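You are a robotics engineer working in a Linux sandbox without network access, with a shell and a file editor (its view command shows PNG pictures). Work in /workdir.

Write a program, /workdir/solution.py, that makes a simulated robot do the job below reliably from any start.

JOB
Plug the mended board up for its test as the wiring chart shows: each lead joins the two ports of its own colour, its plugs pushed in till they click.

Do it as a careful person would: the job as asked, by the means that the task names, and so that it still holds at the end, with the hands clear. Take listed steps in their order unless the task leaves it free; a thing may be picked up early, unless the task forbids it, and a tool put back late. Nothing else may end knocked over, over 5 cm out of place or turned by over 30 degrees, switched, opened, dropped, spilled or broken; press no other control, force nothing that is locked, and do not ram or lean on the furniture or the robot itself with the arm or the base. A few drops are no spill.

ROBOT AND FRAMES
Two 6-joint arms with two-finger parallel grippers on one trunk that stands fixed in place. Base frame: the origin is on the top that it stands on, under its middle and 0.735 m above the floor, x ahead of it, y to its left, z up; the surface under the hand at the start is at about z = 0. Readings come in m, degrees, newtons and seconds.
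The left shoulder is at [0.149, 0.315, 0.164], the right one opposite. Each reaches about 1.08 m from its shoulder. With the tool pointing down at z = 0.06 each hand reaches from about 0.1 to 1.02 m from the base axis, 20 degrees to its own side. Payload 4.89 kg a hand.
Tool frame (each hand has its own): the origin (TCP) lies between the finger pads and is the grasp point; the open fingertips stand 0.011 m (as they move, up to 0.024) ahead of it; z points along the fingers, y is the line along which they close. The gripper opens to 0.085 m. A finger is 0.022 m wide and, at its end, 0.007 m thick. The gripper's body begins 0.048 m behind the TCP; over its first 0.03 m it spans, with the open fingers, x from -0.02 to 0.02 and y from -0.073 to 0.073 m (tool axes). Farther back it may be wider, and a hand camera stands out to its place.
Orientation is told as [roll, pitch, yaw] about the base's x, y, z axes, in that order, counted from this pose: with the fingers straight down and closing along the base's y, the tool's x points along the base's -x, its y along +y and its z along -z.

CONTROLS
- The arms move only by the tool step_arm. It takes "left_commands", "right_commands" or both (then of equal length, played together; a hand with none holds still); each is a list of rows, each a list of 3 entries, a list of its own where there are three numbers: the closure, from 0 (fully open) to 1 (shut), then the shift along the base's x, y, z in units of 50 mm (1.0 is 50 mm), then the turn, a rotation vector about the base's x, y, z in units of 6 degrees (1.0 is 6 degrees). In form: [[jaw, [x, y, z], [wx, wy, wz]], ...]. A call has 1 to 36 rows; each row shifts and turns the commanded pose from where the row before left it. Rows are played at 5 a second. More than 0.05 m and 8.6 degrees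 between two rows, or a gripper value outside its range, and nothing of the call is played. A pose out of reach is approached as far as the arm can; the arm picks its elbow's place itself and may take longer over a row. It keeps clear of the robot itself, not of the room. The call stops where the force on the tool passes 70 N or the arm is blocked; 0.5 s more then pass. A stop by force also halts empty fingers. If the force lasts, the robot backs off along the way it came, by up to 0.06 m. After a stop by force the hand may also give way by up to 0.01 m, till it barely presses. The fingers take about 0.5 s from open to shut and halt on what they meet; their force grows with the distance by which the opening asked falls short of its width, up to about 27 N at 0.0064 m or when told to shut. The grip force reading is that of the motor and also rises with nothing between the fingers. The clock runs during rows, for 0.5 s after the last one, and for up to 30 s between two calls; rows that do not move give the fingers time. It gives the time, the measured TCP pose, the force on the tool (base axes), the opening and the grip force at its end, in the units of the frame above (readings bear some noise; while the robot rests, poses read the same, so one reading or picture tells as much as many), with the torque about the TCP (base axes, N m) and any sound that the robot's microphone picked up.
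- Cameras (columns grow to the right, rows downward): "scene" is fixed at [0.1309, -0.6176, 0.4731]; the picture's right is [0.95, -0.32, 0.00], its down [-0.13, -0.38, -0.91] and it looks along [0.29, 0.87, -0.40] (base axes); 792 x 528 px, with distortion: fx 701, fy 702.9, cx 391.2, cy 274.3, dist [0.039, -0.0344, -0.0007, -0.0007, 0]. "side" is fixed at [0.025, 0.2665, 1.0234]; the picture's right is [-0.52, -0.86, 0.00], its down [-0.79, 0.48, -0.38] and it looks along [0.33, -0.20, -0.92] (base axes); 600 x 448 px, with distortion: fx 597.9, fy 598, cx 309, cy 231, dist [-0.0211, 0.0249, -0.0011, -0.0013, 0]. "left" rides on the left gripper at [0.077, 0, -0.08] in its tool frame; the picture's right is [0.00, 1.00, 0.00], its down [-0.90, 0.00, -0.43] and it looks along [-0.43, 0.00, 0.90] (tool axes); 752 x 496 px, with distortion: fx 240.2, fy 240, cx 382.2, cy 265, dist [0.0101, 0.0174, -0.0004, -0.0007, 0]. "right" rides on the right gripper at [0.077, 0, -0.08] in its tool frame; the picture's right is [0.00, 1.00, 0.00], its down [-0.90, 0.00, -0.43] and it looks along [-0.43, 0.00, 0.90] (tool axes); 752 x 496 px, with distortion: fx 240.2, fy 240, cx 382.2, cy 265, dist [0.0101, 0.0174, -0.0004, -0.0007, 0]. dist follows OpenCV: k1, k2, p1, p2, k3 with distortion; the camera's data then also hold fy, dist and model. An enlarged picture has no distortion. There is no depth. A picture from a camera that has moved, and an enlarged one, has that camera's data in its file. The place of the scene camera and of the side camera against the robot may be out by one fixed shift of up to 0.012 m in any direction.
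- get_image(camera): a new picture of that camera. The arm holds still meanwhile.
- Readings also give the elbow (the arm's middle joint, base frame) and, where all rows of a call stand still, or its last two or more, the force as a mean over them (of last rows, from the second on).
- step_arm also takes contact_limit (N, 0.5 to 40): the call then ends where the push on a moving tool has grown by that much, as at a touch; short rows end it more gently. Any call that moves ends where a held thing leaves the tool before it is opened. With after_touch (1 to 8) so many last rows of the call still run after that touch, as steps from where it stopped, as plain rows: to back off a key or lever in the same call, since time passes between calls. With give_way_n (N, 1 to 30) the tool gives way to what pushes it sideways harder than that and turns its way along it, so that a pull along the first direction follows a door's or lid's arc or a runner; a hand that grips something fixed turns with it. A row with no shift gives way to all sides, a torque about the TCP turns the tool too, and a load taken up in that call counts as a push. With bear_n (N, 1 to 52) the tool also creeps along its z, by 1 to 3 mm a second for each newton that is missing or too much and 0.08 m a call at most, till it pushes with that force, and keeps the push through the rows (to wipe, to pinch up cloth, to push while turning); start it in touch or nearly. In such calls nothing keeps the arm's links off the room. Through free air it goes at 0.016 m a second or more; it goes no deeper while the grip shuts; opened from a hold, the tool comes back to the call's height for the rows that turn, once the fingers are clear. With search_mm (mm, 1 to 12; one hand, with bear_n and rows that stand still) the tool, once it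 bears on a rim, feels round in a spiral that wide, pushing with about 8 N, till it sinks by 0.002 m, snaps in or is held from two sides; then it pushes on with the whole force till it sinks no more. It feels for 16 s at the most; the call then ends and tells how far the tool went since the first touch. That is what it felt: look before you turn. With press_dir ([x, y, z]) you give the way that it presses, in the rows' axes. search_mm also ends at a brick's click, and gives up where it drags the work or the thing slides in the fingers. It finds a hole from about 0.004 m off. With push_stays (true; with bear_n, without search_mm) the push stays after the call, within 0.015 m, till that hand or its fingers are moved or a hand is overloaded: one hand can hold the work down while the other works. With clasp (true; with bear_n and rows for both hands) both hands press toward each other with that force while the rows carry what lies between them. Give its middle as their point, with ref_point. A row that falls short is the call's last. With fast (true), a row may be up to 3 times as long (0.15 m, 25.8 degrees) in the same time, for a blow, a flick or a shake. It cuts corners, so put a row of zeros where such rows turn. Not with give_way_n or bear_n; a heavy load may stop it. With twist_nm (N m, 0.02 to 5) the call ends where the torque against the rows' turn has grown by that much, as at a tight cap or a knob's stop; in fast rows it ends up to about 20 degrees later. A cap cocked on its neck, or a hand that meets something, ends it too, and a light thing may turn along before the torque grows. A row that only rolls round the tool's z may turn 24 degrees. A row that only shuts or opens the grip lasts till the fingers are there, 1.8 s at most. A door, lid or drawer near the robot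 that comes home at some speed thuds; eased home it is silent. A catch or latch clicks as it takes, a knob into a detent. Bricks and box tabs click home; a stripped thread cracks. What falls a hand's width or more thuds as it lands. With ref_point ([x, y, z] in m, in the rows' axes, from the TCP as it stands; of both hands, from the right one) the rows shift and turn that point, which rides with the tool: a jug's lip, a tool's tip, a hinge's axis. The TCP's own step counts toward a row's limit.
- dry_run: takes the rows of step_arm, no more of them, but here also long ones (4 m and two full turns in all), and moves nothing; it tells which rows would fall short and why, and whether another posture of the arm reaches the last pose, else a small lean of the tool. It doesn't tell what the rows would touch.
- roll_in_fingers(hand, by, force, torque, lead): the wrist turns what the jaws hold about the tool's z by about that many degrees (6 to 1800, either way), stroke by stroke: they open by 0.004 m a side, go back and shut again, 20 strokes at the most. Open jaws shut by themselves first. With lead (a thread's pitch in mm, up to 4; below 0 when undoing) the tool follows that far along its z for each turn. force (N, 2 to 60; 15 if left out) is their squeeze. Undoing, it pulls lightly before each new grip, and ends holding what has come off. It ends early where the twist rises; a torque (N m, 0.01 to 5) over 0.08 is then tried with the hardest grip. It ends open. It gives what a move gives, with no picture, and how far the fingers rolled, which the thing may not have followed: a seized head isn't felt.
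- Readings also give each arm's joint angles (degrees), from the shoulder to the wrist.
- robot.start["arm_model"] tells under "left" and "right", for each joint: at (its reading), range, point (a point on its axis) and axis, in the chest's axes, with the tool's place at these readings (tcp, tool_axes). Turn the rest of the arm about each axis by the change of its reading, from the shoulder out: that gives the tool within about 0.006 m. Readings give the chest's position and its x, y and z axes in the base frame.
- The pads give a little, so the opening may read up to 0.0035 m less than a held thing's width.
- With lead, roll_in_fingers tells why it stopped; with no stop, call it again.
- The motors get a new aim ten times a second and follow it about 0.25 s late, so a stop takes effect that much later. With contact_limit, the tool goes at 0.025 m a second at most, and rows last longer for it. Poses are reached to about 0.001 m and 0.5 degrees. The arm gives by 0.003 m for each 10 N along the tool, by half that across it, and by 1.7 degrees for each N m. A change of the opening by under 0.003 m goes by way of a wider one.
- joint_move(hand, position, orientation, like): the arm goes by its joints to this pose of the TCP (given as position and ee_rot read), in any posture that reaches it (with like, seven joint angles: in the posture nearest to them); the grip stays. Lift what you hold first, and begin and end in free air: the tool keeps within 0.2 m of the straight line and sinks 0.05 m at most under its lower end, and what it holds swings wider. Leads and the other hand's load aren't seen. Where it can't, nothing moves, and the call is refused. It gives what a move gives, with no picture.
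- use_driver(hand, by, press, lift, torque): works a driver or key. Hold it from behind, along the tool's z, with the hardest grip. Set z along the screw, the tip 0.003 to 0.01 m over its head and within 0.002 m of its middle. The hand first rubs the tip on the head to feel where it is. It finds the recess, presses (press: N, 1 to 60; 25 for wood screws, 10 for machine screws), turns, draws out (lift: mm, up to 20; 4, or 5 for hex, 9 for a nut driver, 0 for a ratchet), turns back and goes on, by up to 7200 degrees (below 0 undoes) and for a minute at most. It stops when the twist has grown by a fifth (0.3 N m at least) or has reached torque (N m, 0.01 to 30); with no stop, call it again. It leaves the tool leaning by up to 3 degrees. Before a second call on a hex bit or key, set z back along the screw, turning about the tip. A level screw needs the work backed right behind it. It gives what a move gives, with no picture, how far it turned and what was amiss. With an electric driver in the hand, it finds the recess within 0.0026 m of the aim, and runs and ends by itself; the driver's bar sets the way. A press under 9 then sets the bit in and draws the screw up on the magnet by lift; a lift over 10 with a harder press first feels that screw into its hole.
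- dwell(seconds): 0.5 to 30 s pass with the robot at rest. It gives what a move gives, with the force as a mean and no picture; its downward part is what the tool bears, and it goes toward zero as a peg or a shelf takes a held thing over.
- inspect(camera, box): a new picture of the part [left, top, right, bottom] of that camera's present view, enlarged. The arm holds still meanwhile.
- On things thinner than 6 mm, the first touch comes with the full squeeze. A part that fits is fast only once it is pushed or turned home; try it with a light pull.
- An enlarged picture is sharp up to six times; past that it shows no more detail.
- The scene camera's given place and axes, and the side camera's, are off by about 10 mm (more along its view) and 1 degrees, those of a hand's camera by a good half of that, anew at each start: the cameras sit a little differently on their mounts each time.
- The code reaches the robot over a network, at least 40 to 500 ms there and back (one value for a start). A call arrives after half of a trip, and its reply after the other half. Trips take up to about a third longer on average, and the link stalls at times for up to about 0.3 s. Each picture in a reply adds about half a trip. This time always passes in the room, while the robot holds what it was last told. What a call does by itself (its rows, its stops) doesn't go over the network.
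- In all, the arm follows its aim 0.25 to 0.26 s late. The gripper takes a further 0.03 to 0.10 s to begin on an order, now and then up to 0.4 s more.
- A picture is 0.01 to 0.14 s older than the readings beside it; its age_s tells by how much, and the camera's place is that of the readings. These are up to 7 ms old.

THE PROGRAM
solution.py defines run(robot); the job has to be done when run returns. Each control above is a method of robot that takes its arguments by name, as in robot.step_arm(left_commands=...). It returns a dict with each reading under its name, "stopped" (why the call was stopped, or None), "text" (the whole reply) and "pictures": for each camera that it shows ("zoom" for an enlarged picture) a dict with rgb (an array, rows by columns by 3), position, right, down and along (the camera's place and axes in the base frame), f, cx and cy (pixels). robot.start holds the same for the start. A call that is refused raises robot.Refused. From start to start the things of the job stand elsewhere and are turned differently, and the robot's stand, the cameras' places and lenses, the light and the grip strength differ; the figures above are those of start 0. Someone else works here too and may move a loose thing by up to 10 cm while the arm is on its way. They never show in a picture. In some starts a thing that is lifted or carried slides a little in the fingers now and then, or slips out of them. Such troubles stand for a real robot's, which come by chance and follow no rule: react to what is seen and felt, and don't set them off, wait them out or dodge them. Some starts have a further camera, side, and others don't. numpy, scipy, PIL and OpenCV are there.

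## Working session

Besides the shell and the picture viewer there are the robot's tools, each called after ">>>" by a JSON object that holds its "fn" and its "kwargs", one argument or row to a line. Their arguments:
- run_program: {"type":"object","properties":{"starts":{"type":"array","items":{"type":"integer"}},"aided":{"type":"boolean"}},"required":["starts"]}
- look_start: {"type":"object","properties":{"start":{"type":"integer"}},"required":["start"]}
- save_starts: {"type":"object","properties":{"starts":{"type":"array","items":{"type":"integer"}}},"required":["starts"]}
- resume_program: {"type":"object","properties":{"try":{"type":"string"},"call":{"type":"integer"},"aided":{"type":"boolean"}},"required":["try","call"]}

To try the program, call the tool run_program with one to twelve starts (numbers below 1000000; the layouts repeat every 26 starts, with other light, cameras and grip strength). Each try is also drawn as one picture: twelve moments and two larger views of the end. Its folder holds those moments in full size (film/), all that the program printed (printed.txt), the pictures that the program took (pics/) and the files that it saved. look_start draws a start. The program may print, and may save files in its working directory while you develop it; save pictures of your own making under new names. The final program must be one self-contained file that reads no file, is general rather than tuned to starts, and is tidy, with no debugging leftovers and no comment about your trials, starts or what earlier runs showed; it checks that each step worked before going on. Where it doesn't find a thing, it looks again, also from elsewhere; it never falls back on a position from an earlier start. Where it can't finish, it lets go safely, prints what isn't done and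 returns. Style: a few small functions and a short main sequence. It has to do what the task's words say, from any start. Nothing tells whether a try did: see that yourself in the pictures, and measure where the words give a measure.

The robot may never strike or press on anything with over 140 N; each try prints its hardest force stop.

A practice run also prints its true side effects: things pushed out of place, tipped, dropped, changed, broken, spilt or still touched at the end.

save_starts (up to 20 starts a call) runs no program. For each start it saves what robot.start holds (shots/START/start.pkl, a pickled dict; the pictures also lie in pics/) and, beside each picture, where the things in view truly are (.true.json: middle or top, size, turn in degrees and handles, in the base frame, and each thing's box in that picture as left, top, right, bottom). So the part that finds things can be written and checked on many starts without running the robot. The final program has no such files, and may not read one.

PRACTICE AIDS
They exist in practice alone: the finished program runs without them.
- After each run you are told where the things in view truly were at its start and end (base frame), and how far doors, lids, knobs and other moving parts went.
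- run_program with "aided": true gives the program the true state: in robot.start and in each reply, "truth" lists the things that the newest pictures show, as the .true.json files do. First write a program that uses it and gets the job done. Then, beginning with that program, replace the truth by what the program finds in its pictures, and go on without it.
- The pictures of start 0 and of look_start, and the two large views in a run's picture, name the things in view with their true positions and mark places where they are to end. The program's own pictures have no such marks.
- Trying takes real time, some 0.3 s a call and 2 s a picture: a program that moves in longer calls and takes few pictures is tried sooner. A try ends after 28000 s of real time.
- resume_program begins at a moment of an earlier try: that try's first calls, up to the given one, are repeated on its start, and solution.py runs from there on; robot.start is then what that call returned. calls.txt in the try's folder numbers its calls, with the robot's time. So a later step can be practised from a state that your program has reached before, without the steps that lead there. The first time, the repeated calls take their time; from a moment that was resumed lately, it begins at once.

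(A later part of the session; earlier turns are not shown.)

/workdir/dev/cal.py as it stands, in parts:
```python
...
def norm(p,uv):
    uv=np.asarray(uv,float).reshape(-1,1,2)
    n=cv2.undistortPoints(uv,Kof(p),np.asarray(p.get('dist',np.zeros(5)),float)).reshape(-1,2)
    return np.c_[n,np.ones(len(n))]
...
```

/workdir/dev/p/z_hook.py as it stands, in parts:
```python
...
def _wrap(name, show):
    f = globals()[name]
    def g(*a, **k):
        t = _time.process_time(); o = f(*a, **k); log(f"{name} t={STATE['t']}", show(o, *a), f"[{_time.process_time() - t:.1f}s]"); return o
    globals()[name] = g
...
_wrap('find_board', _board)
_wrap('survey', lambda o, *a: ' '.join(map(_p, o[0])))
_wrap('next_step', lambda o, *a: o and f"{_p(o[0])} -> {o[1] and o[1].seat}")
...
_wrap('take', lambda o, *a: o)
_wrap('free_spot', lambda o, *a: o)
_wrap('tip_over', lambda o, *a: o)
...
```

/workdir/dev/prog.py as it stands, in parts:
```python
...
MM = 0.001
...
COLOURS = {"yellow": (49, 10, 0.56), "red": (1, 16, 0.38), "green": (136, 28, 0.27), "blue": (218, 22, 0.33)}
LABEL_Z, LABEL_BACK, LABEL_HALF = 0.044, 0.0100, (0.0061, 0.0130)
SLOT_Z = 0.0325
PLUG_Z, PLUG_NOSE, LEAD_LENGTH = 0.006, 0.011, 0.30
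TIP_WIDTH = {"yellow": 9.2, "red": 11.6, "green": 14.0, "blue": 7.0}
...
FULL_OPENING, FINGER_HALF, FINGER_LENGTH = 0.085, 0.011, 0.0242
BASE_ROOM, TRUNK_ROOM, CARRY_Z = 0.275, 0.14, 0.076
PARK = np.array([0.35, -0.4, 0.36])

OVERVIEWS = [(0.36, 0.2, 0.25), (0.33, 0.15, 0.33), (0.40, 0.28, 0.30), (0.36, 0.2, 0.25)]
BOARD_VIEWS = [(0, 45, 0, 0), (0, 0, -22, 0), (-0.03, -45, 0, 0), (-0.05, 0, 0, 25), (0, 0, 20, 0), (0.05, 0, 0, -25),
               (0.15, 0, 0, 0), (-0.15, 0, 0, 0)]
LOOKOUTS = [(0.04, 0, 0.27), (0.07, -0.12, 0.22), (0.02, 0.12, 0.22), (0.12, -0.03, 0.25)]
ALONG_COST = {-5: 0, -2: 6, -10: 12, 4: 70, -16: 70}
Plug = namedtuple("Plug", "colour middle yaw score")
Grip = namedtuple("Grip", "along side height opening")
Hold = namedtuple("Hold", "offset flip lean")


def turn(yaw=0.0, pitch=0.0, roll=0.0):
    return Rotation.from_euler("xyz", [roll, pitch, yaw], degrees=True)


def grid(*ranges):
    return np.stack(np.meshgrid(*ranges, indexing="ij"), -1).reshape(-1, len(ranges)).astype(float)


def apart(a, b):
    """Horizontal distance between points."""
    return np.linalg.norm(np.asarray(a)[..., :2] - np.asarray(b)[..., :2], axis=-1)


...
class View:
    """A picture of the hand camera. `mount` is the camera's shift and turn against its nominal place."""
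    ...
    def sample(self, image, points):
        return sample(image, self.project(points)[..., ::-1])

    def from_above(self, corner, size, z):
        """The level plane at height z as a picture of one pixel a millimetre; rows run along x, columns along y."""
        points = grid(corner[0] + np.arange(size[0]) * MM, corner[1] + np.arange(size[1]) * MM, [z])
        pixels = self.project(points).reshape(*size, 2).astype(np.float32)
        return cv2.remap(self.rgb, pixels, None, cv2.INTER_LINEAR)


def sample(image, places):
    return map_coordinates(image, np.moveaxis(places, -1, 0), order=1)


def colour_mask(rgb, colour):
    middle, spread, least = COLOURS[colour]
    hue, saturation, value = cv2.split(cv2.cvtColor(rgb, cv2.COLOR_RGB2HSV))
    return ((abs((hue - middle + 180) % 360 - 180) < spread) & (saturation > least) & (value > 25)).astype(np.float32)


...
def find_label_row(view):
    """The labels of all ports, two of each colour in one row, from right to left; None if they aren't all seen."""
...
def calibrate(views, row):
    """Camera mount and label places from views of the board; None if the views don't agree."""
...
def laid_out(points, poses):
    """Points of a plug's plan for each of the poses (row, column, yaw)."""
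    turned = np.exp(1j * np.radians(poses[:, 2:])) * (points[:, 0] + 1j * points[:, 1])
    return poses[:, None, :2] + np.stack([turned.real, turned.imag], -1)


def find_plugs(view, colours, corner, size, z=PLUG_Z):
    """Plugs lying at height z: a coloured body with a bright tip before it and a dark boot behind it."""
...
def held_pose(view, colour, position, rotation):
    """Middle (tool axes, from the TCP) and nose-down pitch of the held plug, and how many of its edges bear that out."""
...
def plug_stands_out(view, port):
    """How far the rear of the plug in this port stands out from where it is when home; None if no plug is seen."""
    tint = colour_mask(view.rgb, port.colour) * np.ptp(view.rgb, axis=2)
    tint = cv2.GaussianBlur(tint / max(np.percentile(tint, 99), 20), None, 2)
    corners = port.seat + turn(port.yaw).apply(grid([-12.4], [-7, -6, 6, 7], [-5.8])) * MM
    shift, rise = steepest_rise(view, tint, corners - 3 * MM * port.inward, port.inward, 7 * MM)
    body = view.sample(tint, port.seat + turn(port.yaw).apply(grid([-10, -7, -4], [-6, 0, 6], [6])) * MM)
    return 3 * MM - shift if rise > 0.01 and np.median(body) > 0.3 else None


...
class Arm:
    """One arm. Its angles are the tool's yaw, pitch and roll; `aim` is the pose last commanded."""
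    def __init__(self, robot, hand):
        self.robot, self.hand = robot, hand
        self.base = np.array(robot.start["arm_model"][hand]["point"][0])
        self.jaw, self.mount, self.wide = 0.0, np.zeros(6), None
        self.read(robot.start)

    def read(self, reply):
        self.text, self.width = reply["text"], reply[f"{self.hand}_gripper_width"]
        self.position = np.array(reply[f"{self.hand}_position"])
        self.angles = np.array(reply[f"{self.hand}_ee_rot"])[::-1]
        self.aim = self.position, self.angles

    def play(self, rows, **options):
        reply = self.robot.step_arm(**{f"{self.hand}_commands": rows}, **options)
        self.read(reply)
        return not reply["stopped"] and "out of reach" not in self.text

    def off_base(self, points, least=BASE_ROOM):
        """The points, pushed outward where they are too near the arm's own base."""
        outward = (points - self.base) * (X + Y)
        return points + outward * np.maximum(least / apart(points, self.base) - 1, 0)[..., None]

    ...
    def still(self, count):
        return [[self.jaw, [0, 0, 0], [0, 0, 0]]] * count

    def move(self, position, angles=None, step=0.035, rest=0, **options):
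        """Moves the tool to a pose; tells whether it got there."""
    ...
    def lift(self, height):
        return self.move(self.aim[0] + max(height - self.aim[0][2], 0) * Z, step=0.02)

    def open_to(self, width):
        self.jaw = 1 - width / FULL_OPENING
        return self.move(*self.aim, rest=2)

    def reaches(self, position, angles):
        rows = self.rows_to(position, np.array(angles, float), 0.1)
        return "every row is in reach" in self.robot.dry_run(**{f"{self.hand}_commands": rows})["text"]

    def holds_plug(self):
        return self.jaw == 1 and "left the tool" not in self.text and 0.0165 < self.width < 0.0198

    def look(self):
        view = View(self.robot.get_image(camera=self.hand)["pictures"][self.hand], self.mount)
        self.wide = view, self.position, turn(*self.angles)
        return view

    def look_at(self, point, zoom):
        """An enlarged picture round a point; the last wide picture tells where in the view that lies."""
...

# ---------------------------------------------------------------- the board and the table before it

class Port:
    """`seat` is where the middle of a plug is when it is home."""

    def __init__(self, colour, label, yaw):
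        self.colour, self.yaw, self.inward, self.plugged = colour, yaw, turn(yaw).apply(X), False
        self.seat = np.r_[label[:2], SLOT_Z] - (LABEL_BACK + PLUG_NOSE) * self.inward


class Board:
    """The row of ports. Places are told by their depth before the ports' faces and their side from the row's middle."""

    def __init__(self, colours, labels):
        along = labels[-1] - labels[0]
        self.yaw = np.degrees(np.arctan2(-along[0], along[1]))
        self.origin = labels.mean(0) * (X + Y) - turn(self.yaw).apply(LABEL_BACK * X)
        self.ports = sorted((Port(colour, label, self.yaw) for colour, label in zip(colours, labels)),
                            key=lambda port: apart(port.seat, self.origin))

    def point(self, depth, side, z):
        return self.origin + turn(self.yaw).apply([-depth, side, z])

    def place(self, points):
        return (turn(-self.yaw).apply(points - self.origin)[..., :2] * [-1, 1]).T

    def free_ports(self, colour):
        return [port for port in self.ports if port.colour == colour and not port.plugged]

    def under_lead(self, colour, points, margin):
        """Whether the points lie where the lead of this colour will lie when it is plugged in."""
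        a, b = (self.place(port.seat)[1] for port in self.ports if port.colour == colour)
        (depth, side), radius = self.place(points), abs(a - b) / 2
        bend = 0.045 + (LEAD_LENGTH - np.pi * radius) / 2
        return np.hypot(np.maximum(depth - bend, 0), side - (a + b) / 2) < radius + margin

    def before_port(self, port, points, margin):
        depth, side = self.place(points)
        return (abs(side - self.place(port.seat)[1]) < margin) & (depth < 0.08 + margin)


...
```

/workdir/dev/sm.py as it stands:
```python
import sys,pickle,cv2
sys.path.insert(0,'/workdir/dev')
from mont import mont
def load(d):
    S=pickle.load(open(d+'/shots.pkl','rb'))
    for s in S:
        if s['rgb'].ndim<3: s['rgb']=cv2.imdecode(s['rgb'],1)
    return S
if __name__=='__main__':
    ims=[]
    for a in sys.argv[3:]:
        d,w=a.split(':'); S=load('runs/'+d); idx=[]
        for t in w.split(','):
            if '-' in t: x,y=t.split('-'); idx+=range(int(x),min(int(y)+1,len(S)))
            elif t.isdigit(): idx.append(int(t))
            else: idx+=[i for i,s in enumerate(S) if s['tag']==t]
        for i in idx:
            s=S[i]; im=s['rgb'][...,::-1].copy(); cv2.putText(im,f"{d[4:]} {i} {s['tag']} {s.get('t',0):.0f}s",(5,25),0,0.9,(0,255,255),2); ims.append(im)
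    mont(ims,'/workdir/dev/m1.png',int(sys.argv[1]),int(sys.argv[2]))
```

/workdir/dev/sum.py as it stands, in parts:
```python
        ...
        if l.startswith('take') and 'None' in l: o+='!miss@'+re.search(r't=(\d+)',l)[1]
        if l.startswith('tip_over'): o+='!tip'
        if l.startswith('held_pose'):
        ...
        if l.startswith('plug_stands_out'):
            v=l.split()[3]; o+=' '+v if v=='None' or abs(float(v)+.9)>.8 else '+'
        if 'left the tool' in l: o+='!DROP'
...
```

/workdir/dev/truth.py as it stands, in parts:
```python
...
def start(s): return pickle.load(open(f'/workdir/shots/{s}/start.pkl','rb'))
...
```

View /workdir/dev/m1.png

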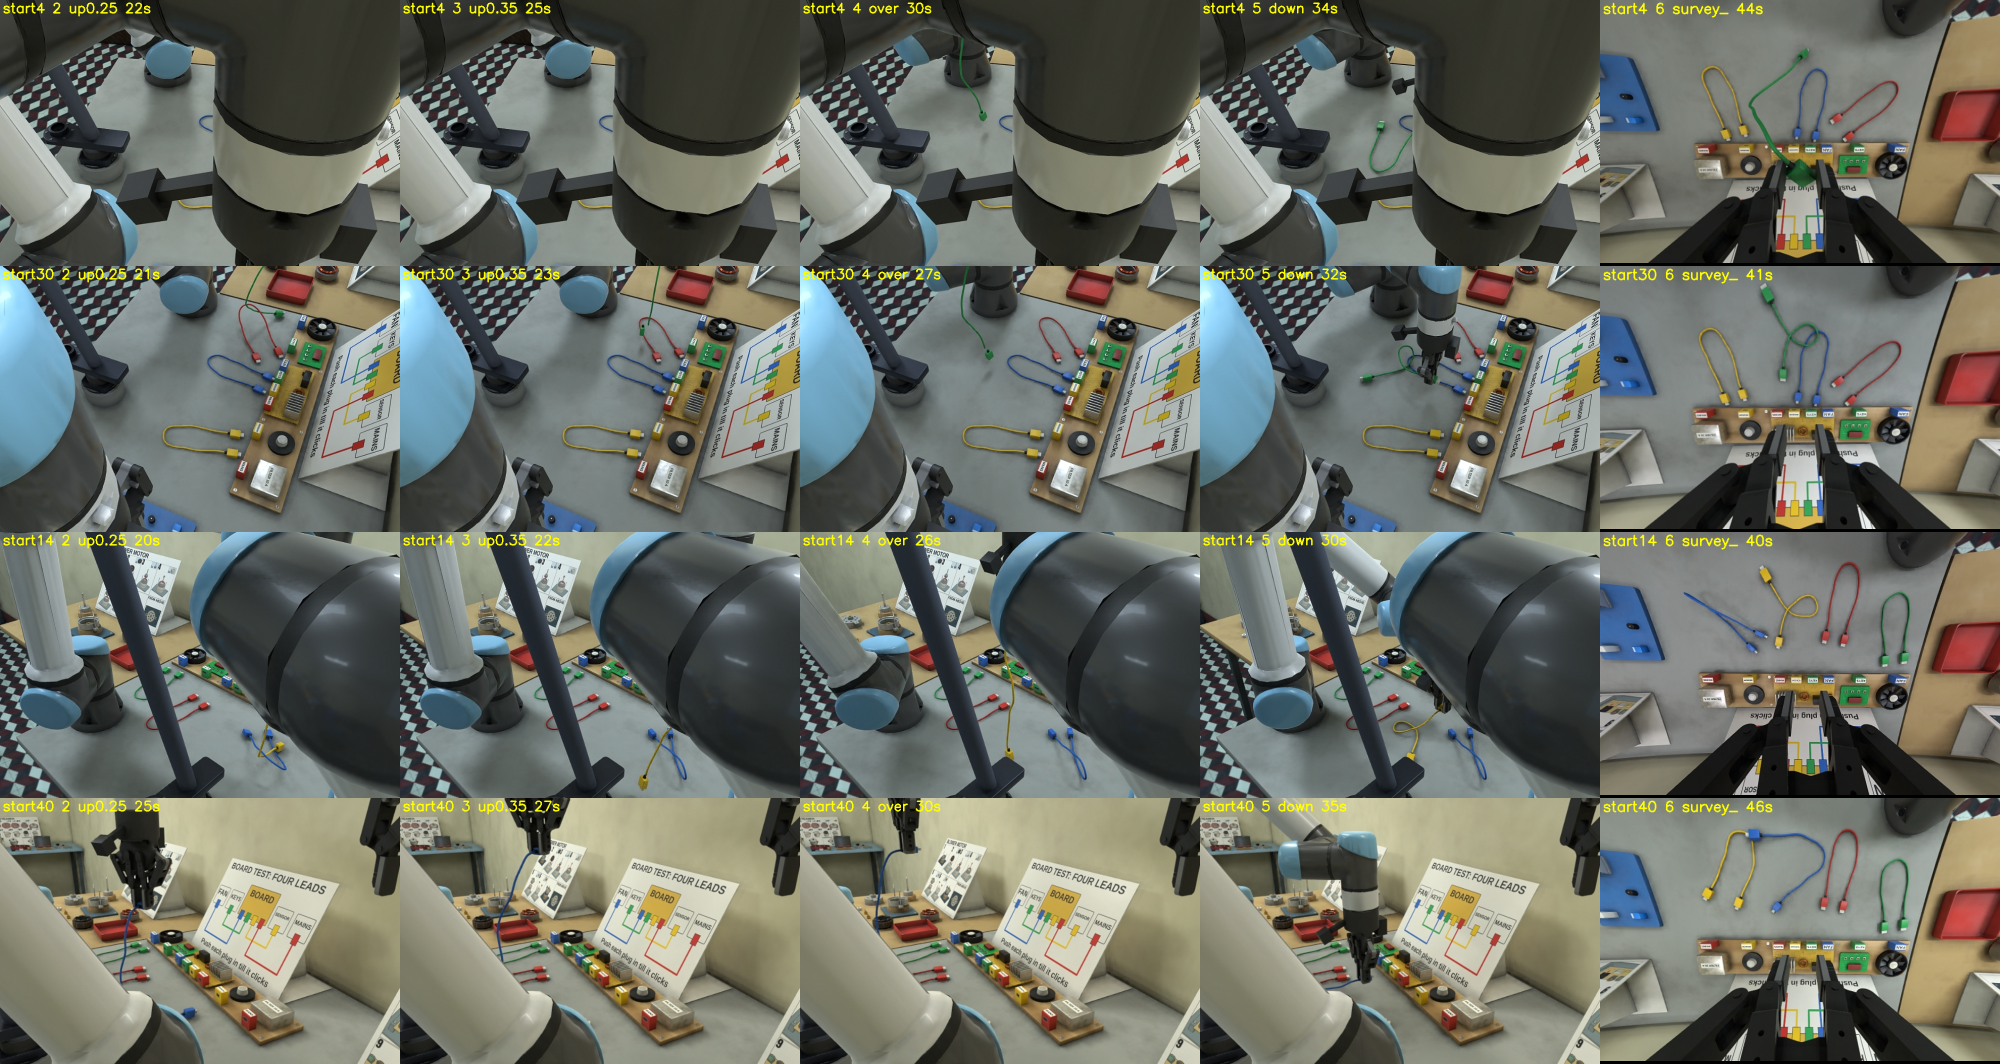

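```bash
cd /workdir && python3 - <<'E'
p='/workdir/dev/p/b_work.py'
s=open(p).read()
i=s.index('# ---------------------------------------------------------------- the board and the table')
head=s[:i]
head=head.replace('''grid([-12.4], [-7, -6, 6, 7], [-5.8])''','''grid([-11.5], [-7, -6, 6, 7], [-5.8])''')
head=head.replace('''    return 3 * MM - shift if rise > 0.01 and np.median(body) > 0.3 else None''','''    return None if np.median(body) < 0.3 else 3 * MM - shift if rise > 0.01 else 0.0''')
head=head.replace("self.jaw, self.mount, self.wide = 0.0, np.zeros(6), None","self.jaw, self.mount, self.wide, self.heard_pop = 0.0, np.zeros(6), None, False")
head=head.replace('''        self.read(reply)
        return not''','''        self.read(reply)
        self.heard_pop |= "pop" in self.text
        return not''')
tail='''# ---------------------------------------------------------------- the board and the table before it

class Port:
    """`seat` is where the middle of a plug is when it is home."""

    def __init__(self, colour, label, yaw):
        self.colour, self.yaw, self.inward, self.plugged = colour, yaw, turn(yaw).apply(X), False
        self.seat = np.r_[label[:2], SLOT_Z] - (LABEL_BACK + PLUG_NOSE) * self.inward


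class Board:
    """The row of ports, the inner ones first. A place is its depth before the ports and its side from their middle."""

    def __init__(self, colours, labels):
        along = labels[-1] - labels[0]
        self.yaw = np.degrees(np.arctan2(-along[0], along[1]))
        self.origin = labels.mean(0) * (X + Y) - turn(self.yaw).apply(LABEL_BACK * X)
        self.ports = sorted((Port(colour, label, self.yaw) for colour, label in zip(colours, labels)),
                            key=lambda port: apart(port.seat, self.origin))

    def point(self, depth, side, z):
        return self.origin + turn(self.yaw).apply([-depth, side, z])

    def place(self, points):
        return (turn(-self.yaw).apply(points - self.origin)[..., :2] * [-1, 1]).T

    def free_ports(self, colour):
        return [port for port in self.ports if port.colour == colour and not port.plugged]

    def before(self, ports, points, reach, margin):
        """Whether the points lie in the strip of the table before these ports."""
        (depth, side), sides = self.place(points), [self.place(port.seat)[1] for port in ports]
        return (depth < reach + margin) & (min(sides) - margin < side) & (side < max(sides) + margin)

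    def under_lead(self, colour, points, margin):
        return self.before([port for port in self.ports if port.colour == colour], points, LOOP_DEPTH, margin)


def find_board(arm):
    """Finds the ports, and from views of them on all sides the camera's true mount; None if that fails."""
    for overview in OVERVIEWS:
        arm.move(overview, (0, 0, 0), rest=2)
        views = [arm.look()]
        row = find_label_row(views[0])
        if row is None:
            continue
        middle = np.mean([place for _, place in row], 0) - LABEL_BACK * X
        for side, *angles in BOARD_VIEWS:
            arm.move(middle + side * Y + turn(*angles).apply([0.005, 0, 0.11]), angles, rest=2)
            views.append(arm.look())
        if found := calibrate(views, row):
            arm.mount, labels = found
            return Board([colour for colour, _ in row], labels)
    return None


def survey(arm, board, first):
    """The loose plugs and a map of each colour on the table. Looks from further places while a plug is missing."""
    corner = np.array([0.0, board.origin[1] - 0.45])
    size, seen, maps = (int(board.origin[0] / MM), 900), [], None
    for lookout in np.roll(LOOKOUTS, -first, axis=0):
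        arm.move(arm.off_base(board.point(*lookout)), (0, 10, 0), rest=2)
        view, plugs = arm.look(), []
        maps = maps or colour_maps(view, corner, (size[0] - 10, size[1]))
        seen += find_plugs(view, [colour for colour in COLOURS if board.free_ports(colour)], corner, (size[0] + 20, size[1]))
        for plug in sorted(seen, key=lambda plug: -plug.score):
            same = [other for other in plugs if other.colour == plug.colour]
            if (board.place(plug.middle)[0] > 0.011 and len(same) < len(board.free_ports(plug.colour))
                    and all(apart(plug.middle, other.middle) > 0.016 for other in same)):
                plugs.append(plug)
        if sum(plug.score > 0.9 for plug in plugs) == sum(not port.plugged for port in board.ports):
            break
    return Table(plugs, corner, maps)


def colour_maps(view, corner, size):
    top = view.from_above(corner, size, 4 * MM)
    return {colour: colour_mask(top, colour) for colour in COLOURS}


# ---------------------------------------------------------------- what to do next

def earlier(colour):
    return list(COLOURS)[:list(COLOURS).index(colour)]


def partners(table, plug):
    return [other for other in table.plugs if other.colour == plug.colour and other is not plug]


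def tangled(table, plug):
    """Whether the plug's lead touches another lead or crosses itself."""
    own = [plug] + partners(table, plug)
    _, parts = cv2.connectedComponents(cv2.dilate(np.max(list(table.maps.values()), 0).astype(np.uint8), np.ones((4, 4))))
    numbers = map_coordinates(parts, np.array([(end.middle[:2] - table.corner) / MM for end in own]).T, order=0)
    touched = np.isin(parts, numbers[numbers > 0])
    tails = [end.middle - np.linspace(0, 0.09, 19)[:, None] * turn(end.yaw).apply(X) for end in own]
    return (any(table.maps[colour][touched].sum() > 120 for colour in COLOURS if colour != plug.colour)
            or any(apart(tails[0][:, None], tail).min() < 0.015 for tail in tails[1:]))


def best_spot(arm, board, table, colour, cost):
    """The place for a plug that is in easy reach, out of the other leads' way, and the best by `cost`."""
    spots = np.array([board.point(*place, PLUG_Z) for place in grid(np.arange(4, 28) / 100, np.arange(-30, 31) / 100)])
    others = cv2.GaussianBlur(np.max([table.maps[other] for other in COLOURS if other != colour], 0), None, 16)
    bad = [apart(spots, arm.base) < BASE_ROOM + 0.015, apart(spots, np.zeros(2)) < TRUNK_ROOM]
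    bad += [apart(spots, plug.middle) < 0.05 for plug in table.plugs if plug.colour != colour]
    bad += [board.under_lead(other, spots, 0.05) for other in COLOURS
            if other in earlier(colour) or other != colour and len(board.free_ports(other)) < 2]
    for port in board.ports:
        if port.colour == colour:
            bad += [apart(spots, port.seat) > SLACK_REACH] * 3 if port.plugged else [board.before([port], spots, 0.07, 0.05)]
    return spots[np.argmin(np.sum(bad, 0) + cost(spots, lambda at: sample(others, (at[:, :2] - table.corner) / MM)))]


def parking_spot(arm, board, table, plug):
    """A place near by with room behind it for the lead, on the plug's own side of its partner, which follows half way."""
    def cost(spots, crowding):
        total = apart(spots, plug.middle) + sum(crowding(spots - back * X) for back in (0, 0.05, 0.1))
        total += sum(crowding((spots + plug.middle) / 2 - back * X) for back in (0, 0.08)) / 2
        for partner in partners(table, plug):
            gap = np.sign(plug.middle - partner.middle)[1] * ((spots + plug.middle) / 2 - partner.middle)[:, 1]
            total += (gap < 0.03) + np.maximum(0.07 - gap, 0)
        return total

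    return best_spot(arm, board, table, plug.colour, cost)


def landing_spot(arm, board, table, colour, goal):
    """A place for the free plug of a hoisted lead, with a clear strip from there to the held plug's goal."""
    def cost(spots, crowding):
        return (4 * np.maximum(abs(apart(spots, goal) - 0.23) - 0.02, 0) + 2 * np.maximum((spots - goal)[:, 0], 0)
                - 0.3 * abs(spots - goal)[:, 1] + 2 * crowding(spots)
                + sum(crowding(spots + share * (goal - spots)) for share in (0.15, 0.3, 0.5, 0.7)))

    return best_spot(arm, board, table, colour, cost)


def next_step(arm, board, table, turns, misses):
    """The plug to take next with its port, or with None if it is only to be moved aside; None if nothing can be done."""
    in_way = [plug for plug in table.plugs if turns[plug.colour] < MOST_TURNS / 2 and any(
        board.free_ports(colour) and board.under_lead(colour, plug.middle, 0.033) for colour in earlier(plug.colour))]
    if in_way:
        plug, port = max(in_way, key=lambda plug: (len(earlier(plug.colour)), board.place(plug.middle)[0])), None
    else:
        todo = [plug for plug in table.plugs if turns[plug.colour] < MOST_TURNS]
        if not todo:
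            return None
        port = board.free_ports(min(todo, key=lambda plug: len(earlier(plug.colour))).colour)[0]
        plug = min((plug for plug in todo if plug.colour == port.colour), key=lambda plug: apart(plug.middle, port.seat))
        for partner in partners(table, plug):
            awkward = board.before([port], partner.middle, 0.07, 0.035) or apart(partner.middle, arm.base) < BASE_ROOM
            if awkward and turns[plug.colour] < MOST_TURNS / 2 and not tangled(table, plug):
                plug, port = partner, None
    own = [plug] + partners(table, plug)
    return own[misses // 2 % len(own)], port


# ---------------------------------------------------------------- handling a plug

def choose_grip(view, board, plug, failed):
    """The grip whose fingers come down clearest of the board, other plugs and leads, and unlike those that failed."""
    corner = plug.middle[:2] - 0.05
    things = np.max(list(colour_maps(view, corner, (100, 100)).values()), 0)
    thick = cv2.morphologyEx(things, cv2.MORPH_OPEN, np.ones((8, 8)))

    def cost(grip):
        plan = grid(grip.along + np.arange(-12, 13), grip.side + np.arange(-grip.opening / 2 - 15, grip.opening / 2 + 16))
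        plan = plan[abs(plan[:, 1]) > 11.5]
        places = laid_out(plan, np.array([[50, 50, plug.yaw]]))[0]
        low = abs(plan[:, 1] - grip.side) < grip.opening / 2 + 8
        on_board = board.place(np.c_[corner + places * MM, 0 * low])[0] < MM
        return (ALONG_COST[grip.along] + 2 * abs(grip.side) + 34 - grip.opening + 8 * grip.height
                + sample(things, places[low]).sum() * (0.2 if grip.height else 1)
                + 2 * sample(thick, places).sum() + 5 * on_board.sum()
                + 60 * sum((grip.along == other.along) + (grip.height == other.height) for other in failed))

    return min((Grip(*grip) for grip in product(ALONG_COST, (0, -3, 3), (0, 4), (34, 27))), key=cost)


def choose_pose(arm, plug, grip):
    """The tool's pose for a grip: upright if the arm reaches that, else leaning, turned round or a little askew."""
    for skew, flip, lean in product((0, 25, -25), (0, -np.copysign(180, plug.yaw)), (0, 25, -25)):
        angles = np.array([plug.yaw + flip + skew, lean, 0])
        pads = plug.middle + turn(plug.yaw).apply([grip.along, grip.side, grip.height - 4.7]) * MM
        edge = np.sign(lean) * FINGER_HALF * X
        position = pads + turn(angles[0]).apply(edge / 2) + turn(*angles).apply(FINGER_LENGTH * Z - edge)
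        if abs(angles[0]) < 140 and arm.reaches(position, angles) and arm.reaches(position + 0.05 * Z, angles):
            return position, angles, flip
    return None


def grasp(arm, plug, grip):
    """Comes down round a plug and shuts the fingers on it; gives the hold, or None with the hand empty and clear."""
    pose = choose_pose(arm, plug, grip)
    if pose is None:
        return None
    position, angles, flip = pose
    arm.jaw = 1 - grip.opening * MM / FULL_OPENING
    if arm.move(position + 0.045 * Z, angles) and not arm.move(position, step=0.01, contact_limit=8):
        arm.move(arm.position + MM * Z)
    if np.linalg.norm(arm.position - position) < 0.014:
        arm.open_to(0)
        if arm.holds_plug():
            offset = turn(*arm.angles).inv().apply(plug.middle - arm.position) * (X + Z)
            return Hold(np.maximum(offset, [-1, 0, -FINGER_LENGTH]), flip, angles[1])
        if 0.010 < arm.width < 0.0135:
            tip_over(arm)
    let_go(arm, grip.opening * MM)
    return None


def let_go(arm, opening):
    arm.open_to(opening)
    arm.lift(arm.position[2] + 0.05)


def tip_over(arm):
    """Leans a plug that lay on its narrow side so far that it falls flat when it is let go."""
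    arm.lift(CARRY_Z)
    angles = arm.aim[1] + [0, 0, 42]
    position = arm.aim[0] * (X + Y) + 0.022 * Z + turn(*angles).apply(0.018 * Z)
    arm.move(position + 0.04 * Z, angles)
    arm.move(position, step=0.01, contact_limit=5)


def take(arm, board, plug, failed):
    """Looks at a loose plug from near by and picks it up; gives the hold, or None with the hand empty."""
    arm.move(arm.off_base(plug.middle + [0.06, 0, 0.104]), (0, 0, 0), rest=2)
    view = arm.look_at(plug.middle, 3)
    seen = [other for other in find_plugs(view, [plug.colour], plug.middle[:2] - 0.06, (120, 120))
            if apart(other.middle, plug.middle) < 0.02]
    if not seen:
        return None
    failed.append(choose_grip(view, board, seen[0], failed))
    hold = grasp(arm, seen[0], failed[-1])
    if hold and not (arm.lift(CARRY_Z) and arm.holds_plug()):
        return let_go(arm, WIDE_RELEASE)
    return hold


def carry(arm, hold, middle, yaw, step=0.02, **options):
    """Brings the held plug, level, to a place; tells whether it got there and is still held."""
    angles = np.clip(yaw + hold.flip, -100, 100), hold.lean, 0
    position = middle - turn(*angles).apply(hold.offset)
    return arm.holds_plug() and arm.move(position, angles, step, **options) and arm.holds_plug()


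def hoist(arm, hold, landing, goal):
    """Lifts the whole lead clear of all others and trails it down again, its free plug first, at `landing`."""
    way = (goal - landing) * (X + Y)
    yaw = np.degrees(np.arctan2(way[1], way[0]))
    arm.move(arm.off_base(arm.aim[0] * (X + Y) - turn(arm.aim[1][0] - hold.flip).apply(0.03 * X)) + 0.39 * Z, step=0.02)
    return all(carry(arm, hold, arm.off_base(landing + share * way) + height * Z, yaw, rest=rest)
               for share, height, rest in ((0.15, 0.36, 6), (0.2, 0.29, 0), (0.75, 0.19, 0), (1, 0.05, 0)))


def lay_down(arm, hold, spot, yaw=0):
    """Lays the held plug down at the spot, or as near to it as the hand gets."""
    arm.lift(CARRY_Z)
    carry(arm, hold._replace(lean=np.clip(hold.lean, -15, 30)), spot + 0.05 * Z, yaw)
    if arm.holds_plug():
        below = turn(*arm.angles).apply(hold.offset)[2]
        arm.move(arm.aim[0] * (X + Y) + (PLUG_Z + MM - below) * Z, step=0.01, contact_limit=5)
    let_go(arm, WIDE_RELEASE)


def fits_port(hold):
    """Whether a plug that is held so can be pushed home without the fingers meeting the port."""
    edge = turn(0, hold.lean).apply(np.array([[FINGER_HALF, 0, -FINGER_LENGTH], [FINGER_HALF, 0, -0.006]]) - hold.offset)
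    return hold.flip == 0 and -20 < hold.lean < 32 and -0.003 < edge[:, 0].max() < PLUG_NOSE - MM


def measure_hold(arm, colour):
    """The hold as the camera sees it, with the lean that leaves the plug a little nose-up; None if it isn't made out."""
    rotation = turn(*arm.angles)
    view = arm.look_at(arm.position + rotation.apply([0.004, 0, -0.018]), 4)
    offset, pitch, edges = held_pose(view, colour, arm.position, rotation)
    return Hold(offset, 0, -pitch - 2) if edges >= 6 else None


def plug_in(arm, hold, port):
    """Lines the held plug up with the port and feels it in till it clicks. Gives the hold if it didn't go in."""
    for _ in range(3):
        if not carry(arm, hold, port.seat - 0.02 * port.inward, port.yaw, rest=1):
            break
        measured = measure_hold(arm, port.colour)
        hold = measured or hold
        if not (measured and fits_port(hold) and carry(arm, hold, port.seat - 0.0115 * port.inward, port.yaw, rest=1)):
            break
        arm.play(arm.still(3), bear_n=16, search_mm=5, press_dir=list(port.inward))
        short = (port.seat - arm.position - turn(*arm.angles).apply(hold.offset)) @ port.inward
        if "snap" in arm.text and short < 2.5 * MM:
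            port.plugged = True
            return let_go(arm, NARROW_RELEASE)
    else:
        carry(arm, hold, port.seat - 0.02 * port.inward, port.yaw)
    return hold


# ---------------------------------------------------------------- the job

def deliver(arm, board, table, plug, hold, port, hoisted):
    """Puts the held plug into its port, or aside if it has none or doesn't go in."""
    port = port if fits_port(hold) else None
    spot = parking_spot(arm, board, table, plug)
    goal = port.seat * (X + Y) - 0.04 * port.inward + PLUG_Z * Z if port else spot
    if hoisted:
        hoist(arm, hold, landing_spot(arm, board, table, plug.colour, goal), goal)
    if port and carry(arm, hold, goal + 0.05 * Z, port.yaw):
        hold = plug_in(arm, hold, port)
    if hold:
        lay_down(arm, hold, spot, arm.aim[1][0] - hold.flip if hoisted and not port else 0)


def check_ports(arm, board):
    """Looks at each port from above, notes whether it is plugged, and seats anew a plug that stands out."""
    arm.heard_pop = False
    for port in sorted(board.ports, key=lambda port: port.seat[1]):
        arm.move(port.seat + 0.04 * port.inward + 0.085 * Z, (port.yaw, 0, 0), rest=2)
        out = plug_stands_out(arm.look_at(port.seat, 4), port)
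        port.plugged = out is not None and out < 2 * MM
        if out is not None and not port.plugged:
            hold = grasp(arm, Plug(port.colour, port.seat - out * port.inward, port.yaw, 1), Grip(-5, 0, 0, 27))
            if hold and (hold := plug_in(arm, hold, port)):
                lay_down(arm, hold, port.seat * (X + Y) - 0.07 * port.inward + PLUG_Z * Z)


def plug_up(arm, board, turns):
    """Plugs in one plug after another, moving aside those that lie in the way, till a plug is heard to come out."""
    failed, misses = [], 0
    while not arm.heard_pop and not all(port.plugged for port in board.ports):
        table = survey(arm, board, misses)
        step = next_step(arm, board, table, turns, misses)
        if step is None:
            return
        plug, port = step
        turns[plug.colour] += 1
        hold = take(arm, board, plug, failed)
        if hold:
            hoisted = len(board.free_ports(plug.colour)) == 2 and (misses >= 2 or tangled(table, plug))
            deliver(arm, board, table, plug, hold, port, hoisted)
        failed, misses = ([], 0) if hold else (failed, misses + 1)


def run(robot):
    arm, other = Arm(robot, "left"), Arm(robot, "right")
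    other.lift(PARK[2])
    other.move(PARK)
    board, turns = find_board(arm), Counter()
    if board is None:
        print("Not done: the ports weren't found, so no lead is plugged in.")
        return
    for _ in range(6):
        plug_up(arm, board, turns)
        check_ports(arm, board)
        if all(port.plugged for port in board.ports):
            break
    arm.move(board.point(*LOOKOUTS[0]), (0, 0, 0))
    undone = [colour for colour in COLOURS if board.free_ports(colour)]
    print(f"Not done: not plugged in at both ends: {', '.join(undone)}." if undone else "All four leads are plugged in.")
'''
open(p,'w').write(head+tail)
p='/workdir/dev/p/a_vision.py'
s=open(p).read()
s=s.replace("PLUG_Z, PLUG_NOSE, LEAD_LENGTH = 0.006, 0.011, 0.30","PLUG_Z, PLUG_NOSE = 0.006, 0.011\nLOOP_DEPTH, SLACK_REACH = 0.165, 0.25")
s=s.replace("PARK = np","NARROW_RELEASE, WIDE_RELEASE = 0.027, 0.046\nMOST_TURNS = 14\nPARK = np")
s=s.replace('Hold = namedtuple("Hold", "offset flip lean")','Hold = namedtuple("Hold", "offset flip lean")\nTable = namedtuple("Table", "plugs corner maps")')
open(p,'w').write(s)
p='/workdir/dev/p/z_hook.py'
s=open(p).read()
s=s.replace("' '.join(map(_p, o[0]))","' '.join(map(_p, o.plugs))").replace("_wrap('free_spot', lambda o, *a: o)","_wrap('parking_spot', lambda o, *a: o)\n_wrap('hoist', lambda o, a, h, l, g: f'{o} {l} {g}')")
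open(p,'w').write(s)
p='/workdir/dev/sum.py'
s=open(p).read()
s=s.replace("        if l.startswith('tip_over')","        if l.startswith('hoist'): o+='^' if 'True' in l else '^!'\n        if l.startswith('tip_over')").replace("abs(float(v)+.9)>.8","abs(float(v))>.8")
open(p,'w').write(s)
E
dev/mk.sh && cat > dev/t_plan.py <<'E'
import sys,pickle,cv2,time; sys.path.insert(0,'/workdir/dev')
from prog import *
from sm import load
class R: start=pickle.load(open('/workdir/shots/1/start.pkl','rb'))
def board_of(d):
    P=sorted(pickle.load(open(d+'/ports.pkl','rb')),key=lambda p:p[1][1])
    return Board([p[0] for p in P],np.array([p[1]+[.021,0,0] for p in P]))
if __name__=='__main__':
  for d in sys.argv[1:]:
    S=load(d); b=board_of(d); s=[s for s in S if s['tag']=='survey'][0]
    arm=Arm(R,'left'); arm.move=lambda *a,**k:True; arm.look=lambda:View(s,s['mount'])
    T=survey(arm,b,0); plug,port=next_step(arm,b,T,Counter(),0); sp=parking_spot(arm,b,T,plug)
    f=lambda p:(b.place(p)*1000).round().astype(int)
    print(d[5:],len(T.plugs),''.join(sorted({p.colour[0] for p in T.plugs if tangled(T,p)})),plug.colour,f(plug.middle),port and port.colour,'spot',f(sp),'land',f(landing_spot(arm,b,T,plug.colour,sp)))
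E
python3 dev/t_plan.py runs/014* runs/015*
```

```text
721 dev/prog.py
014_start1 8  blue [ 72 -44] None spot [220 -20] land [ 270 -260]
015_start0 8  blue [  41 -124] None spot [220 -90] land [ 270 -300]
015_start11 8  blue [  59 -144] None spot [ 220 -300] land [ 270 -100]
015_start14 8 by blue [ 118 -100] None spot [220 -50] land [ 240 -300]
015_start16 8 gr blue [ 67 -45] None spot [220 -80] land [ 270 -300]
015_start19 8 br blue [53 39] None spot [ 220 -100] land [ 270 -300]
015_start20 8 bgry blue [108 -80] None spot [220 -30] land [ 260 -270]
015_start23 8 bgry blue [ 45 -49] None spot [220 -20] land [ 270 -260]
015_start24 8 br blue [ 54 -19] None spot [220 -60] land [ 270 -300]
015_start25 8 bgr blue [ 99 -48] None spot [220 -90] land [ 270 -300]
015_start4 8 gr blue [ 29 -13] None spot [220 -50] land [ 270 -290]
```

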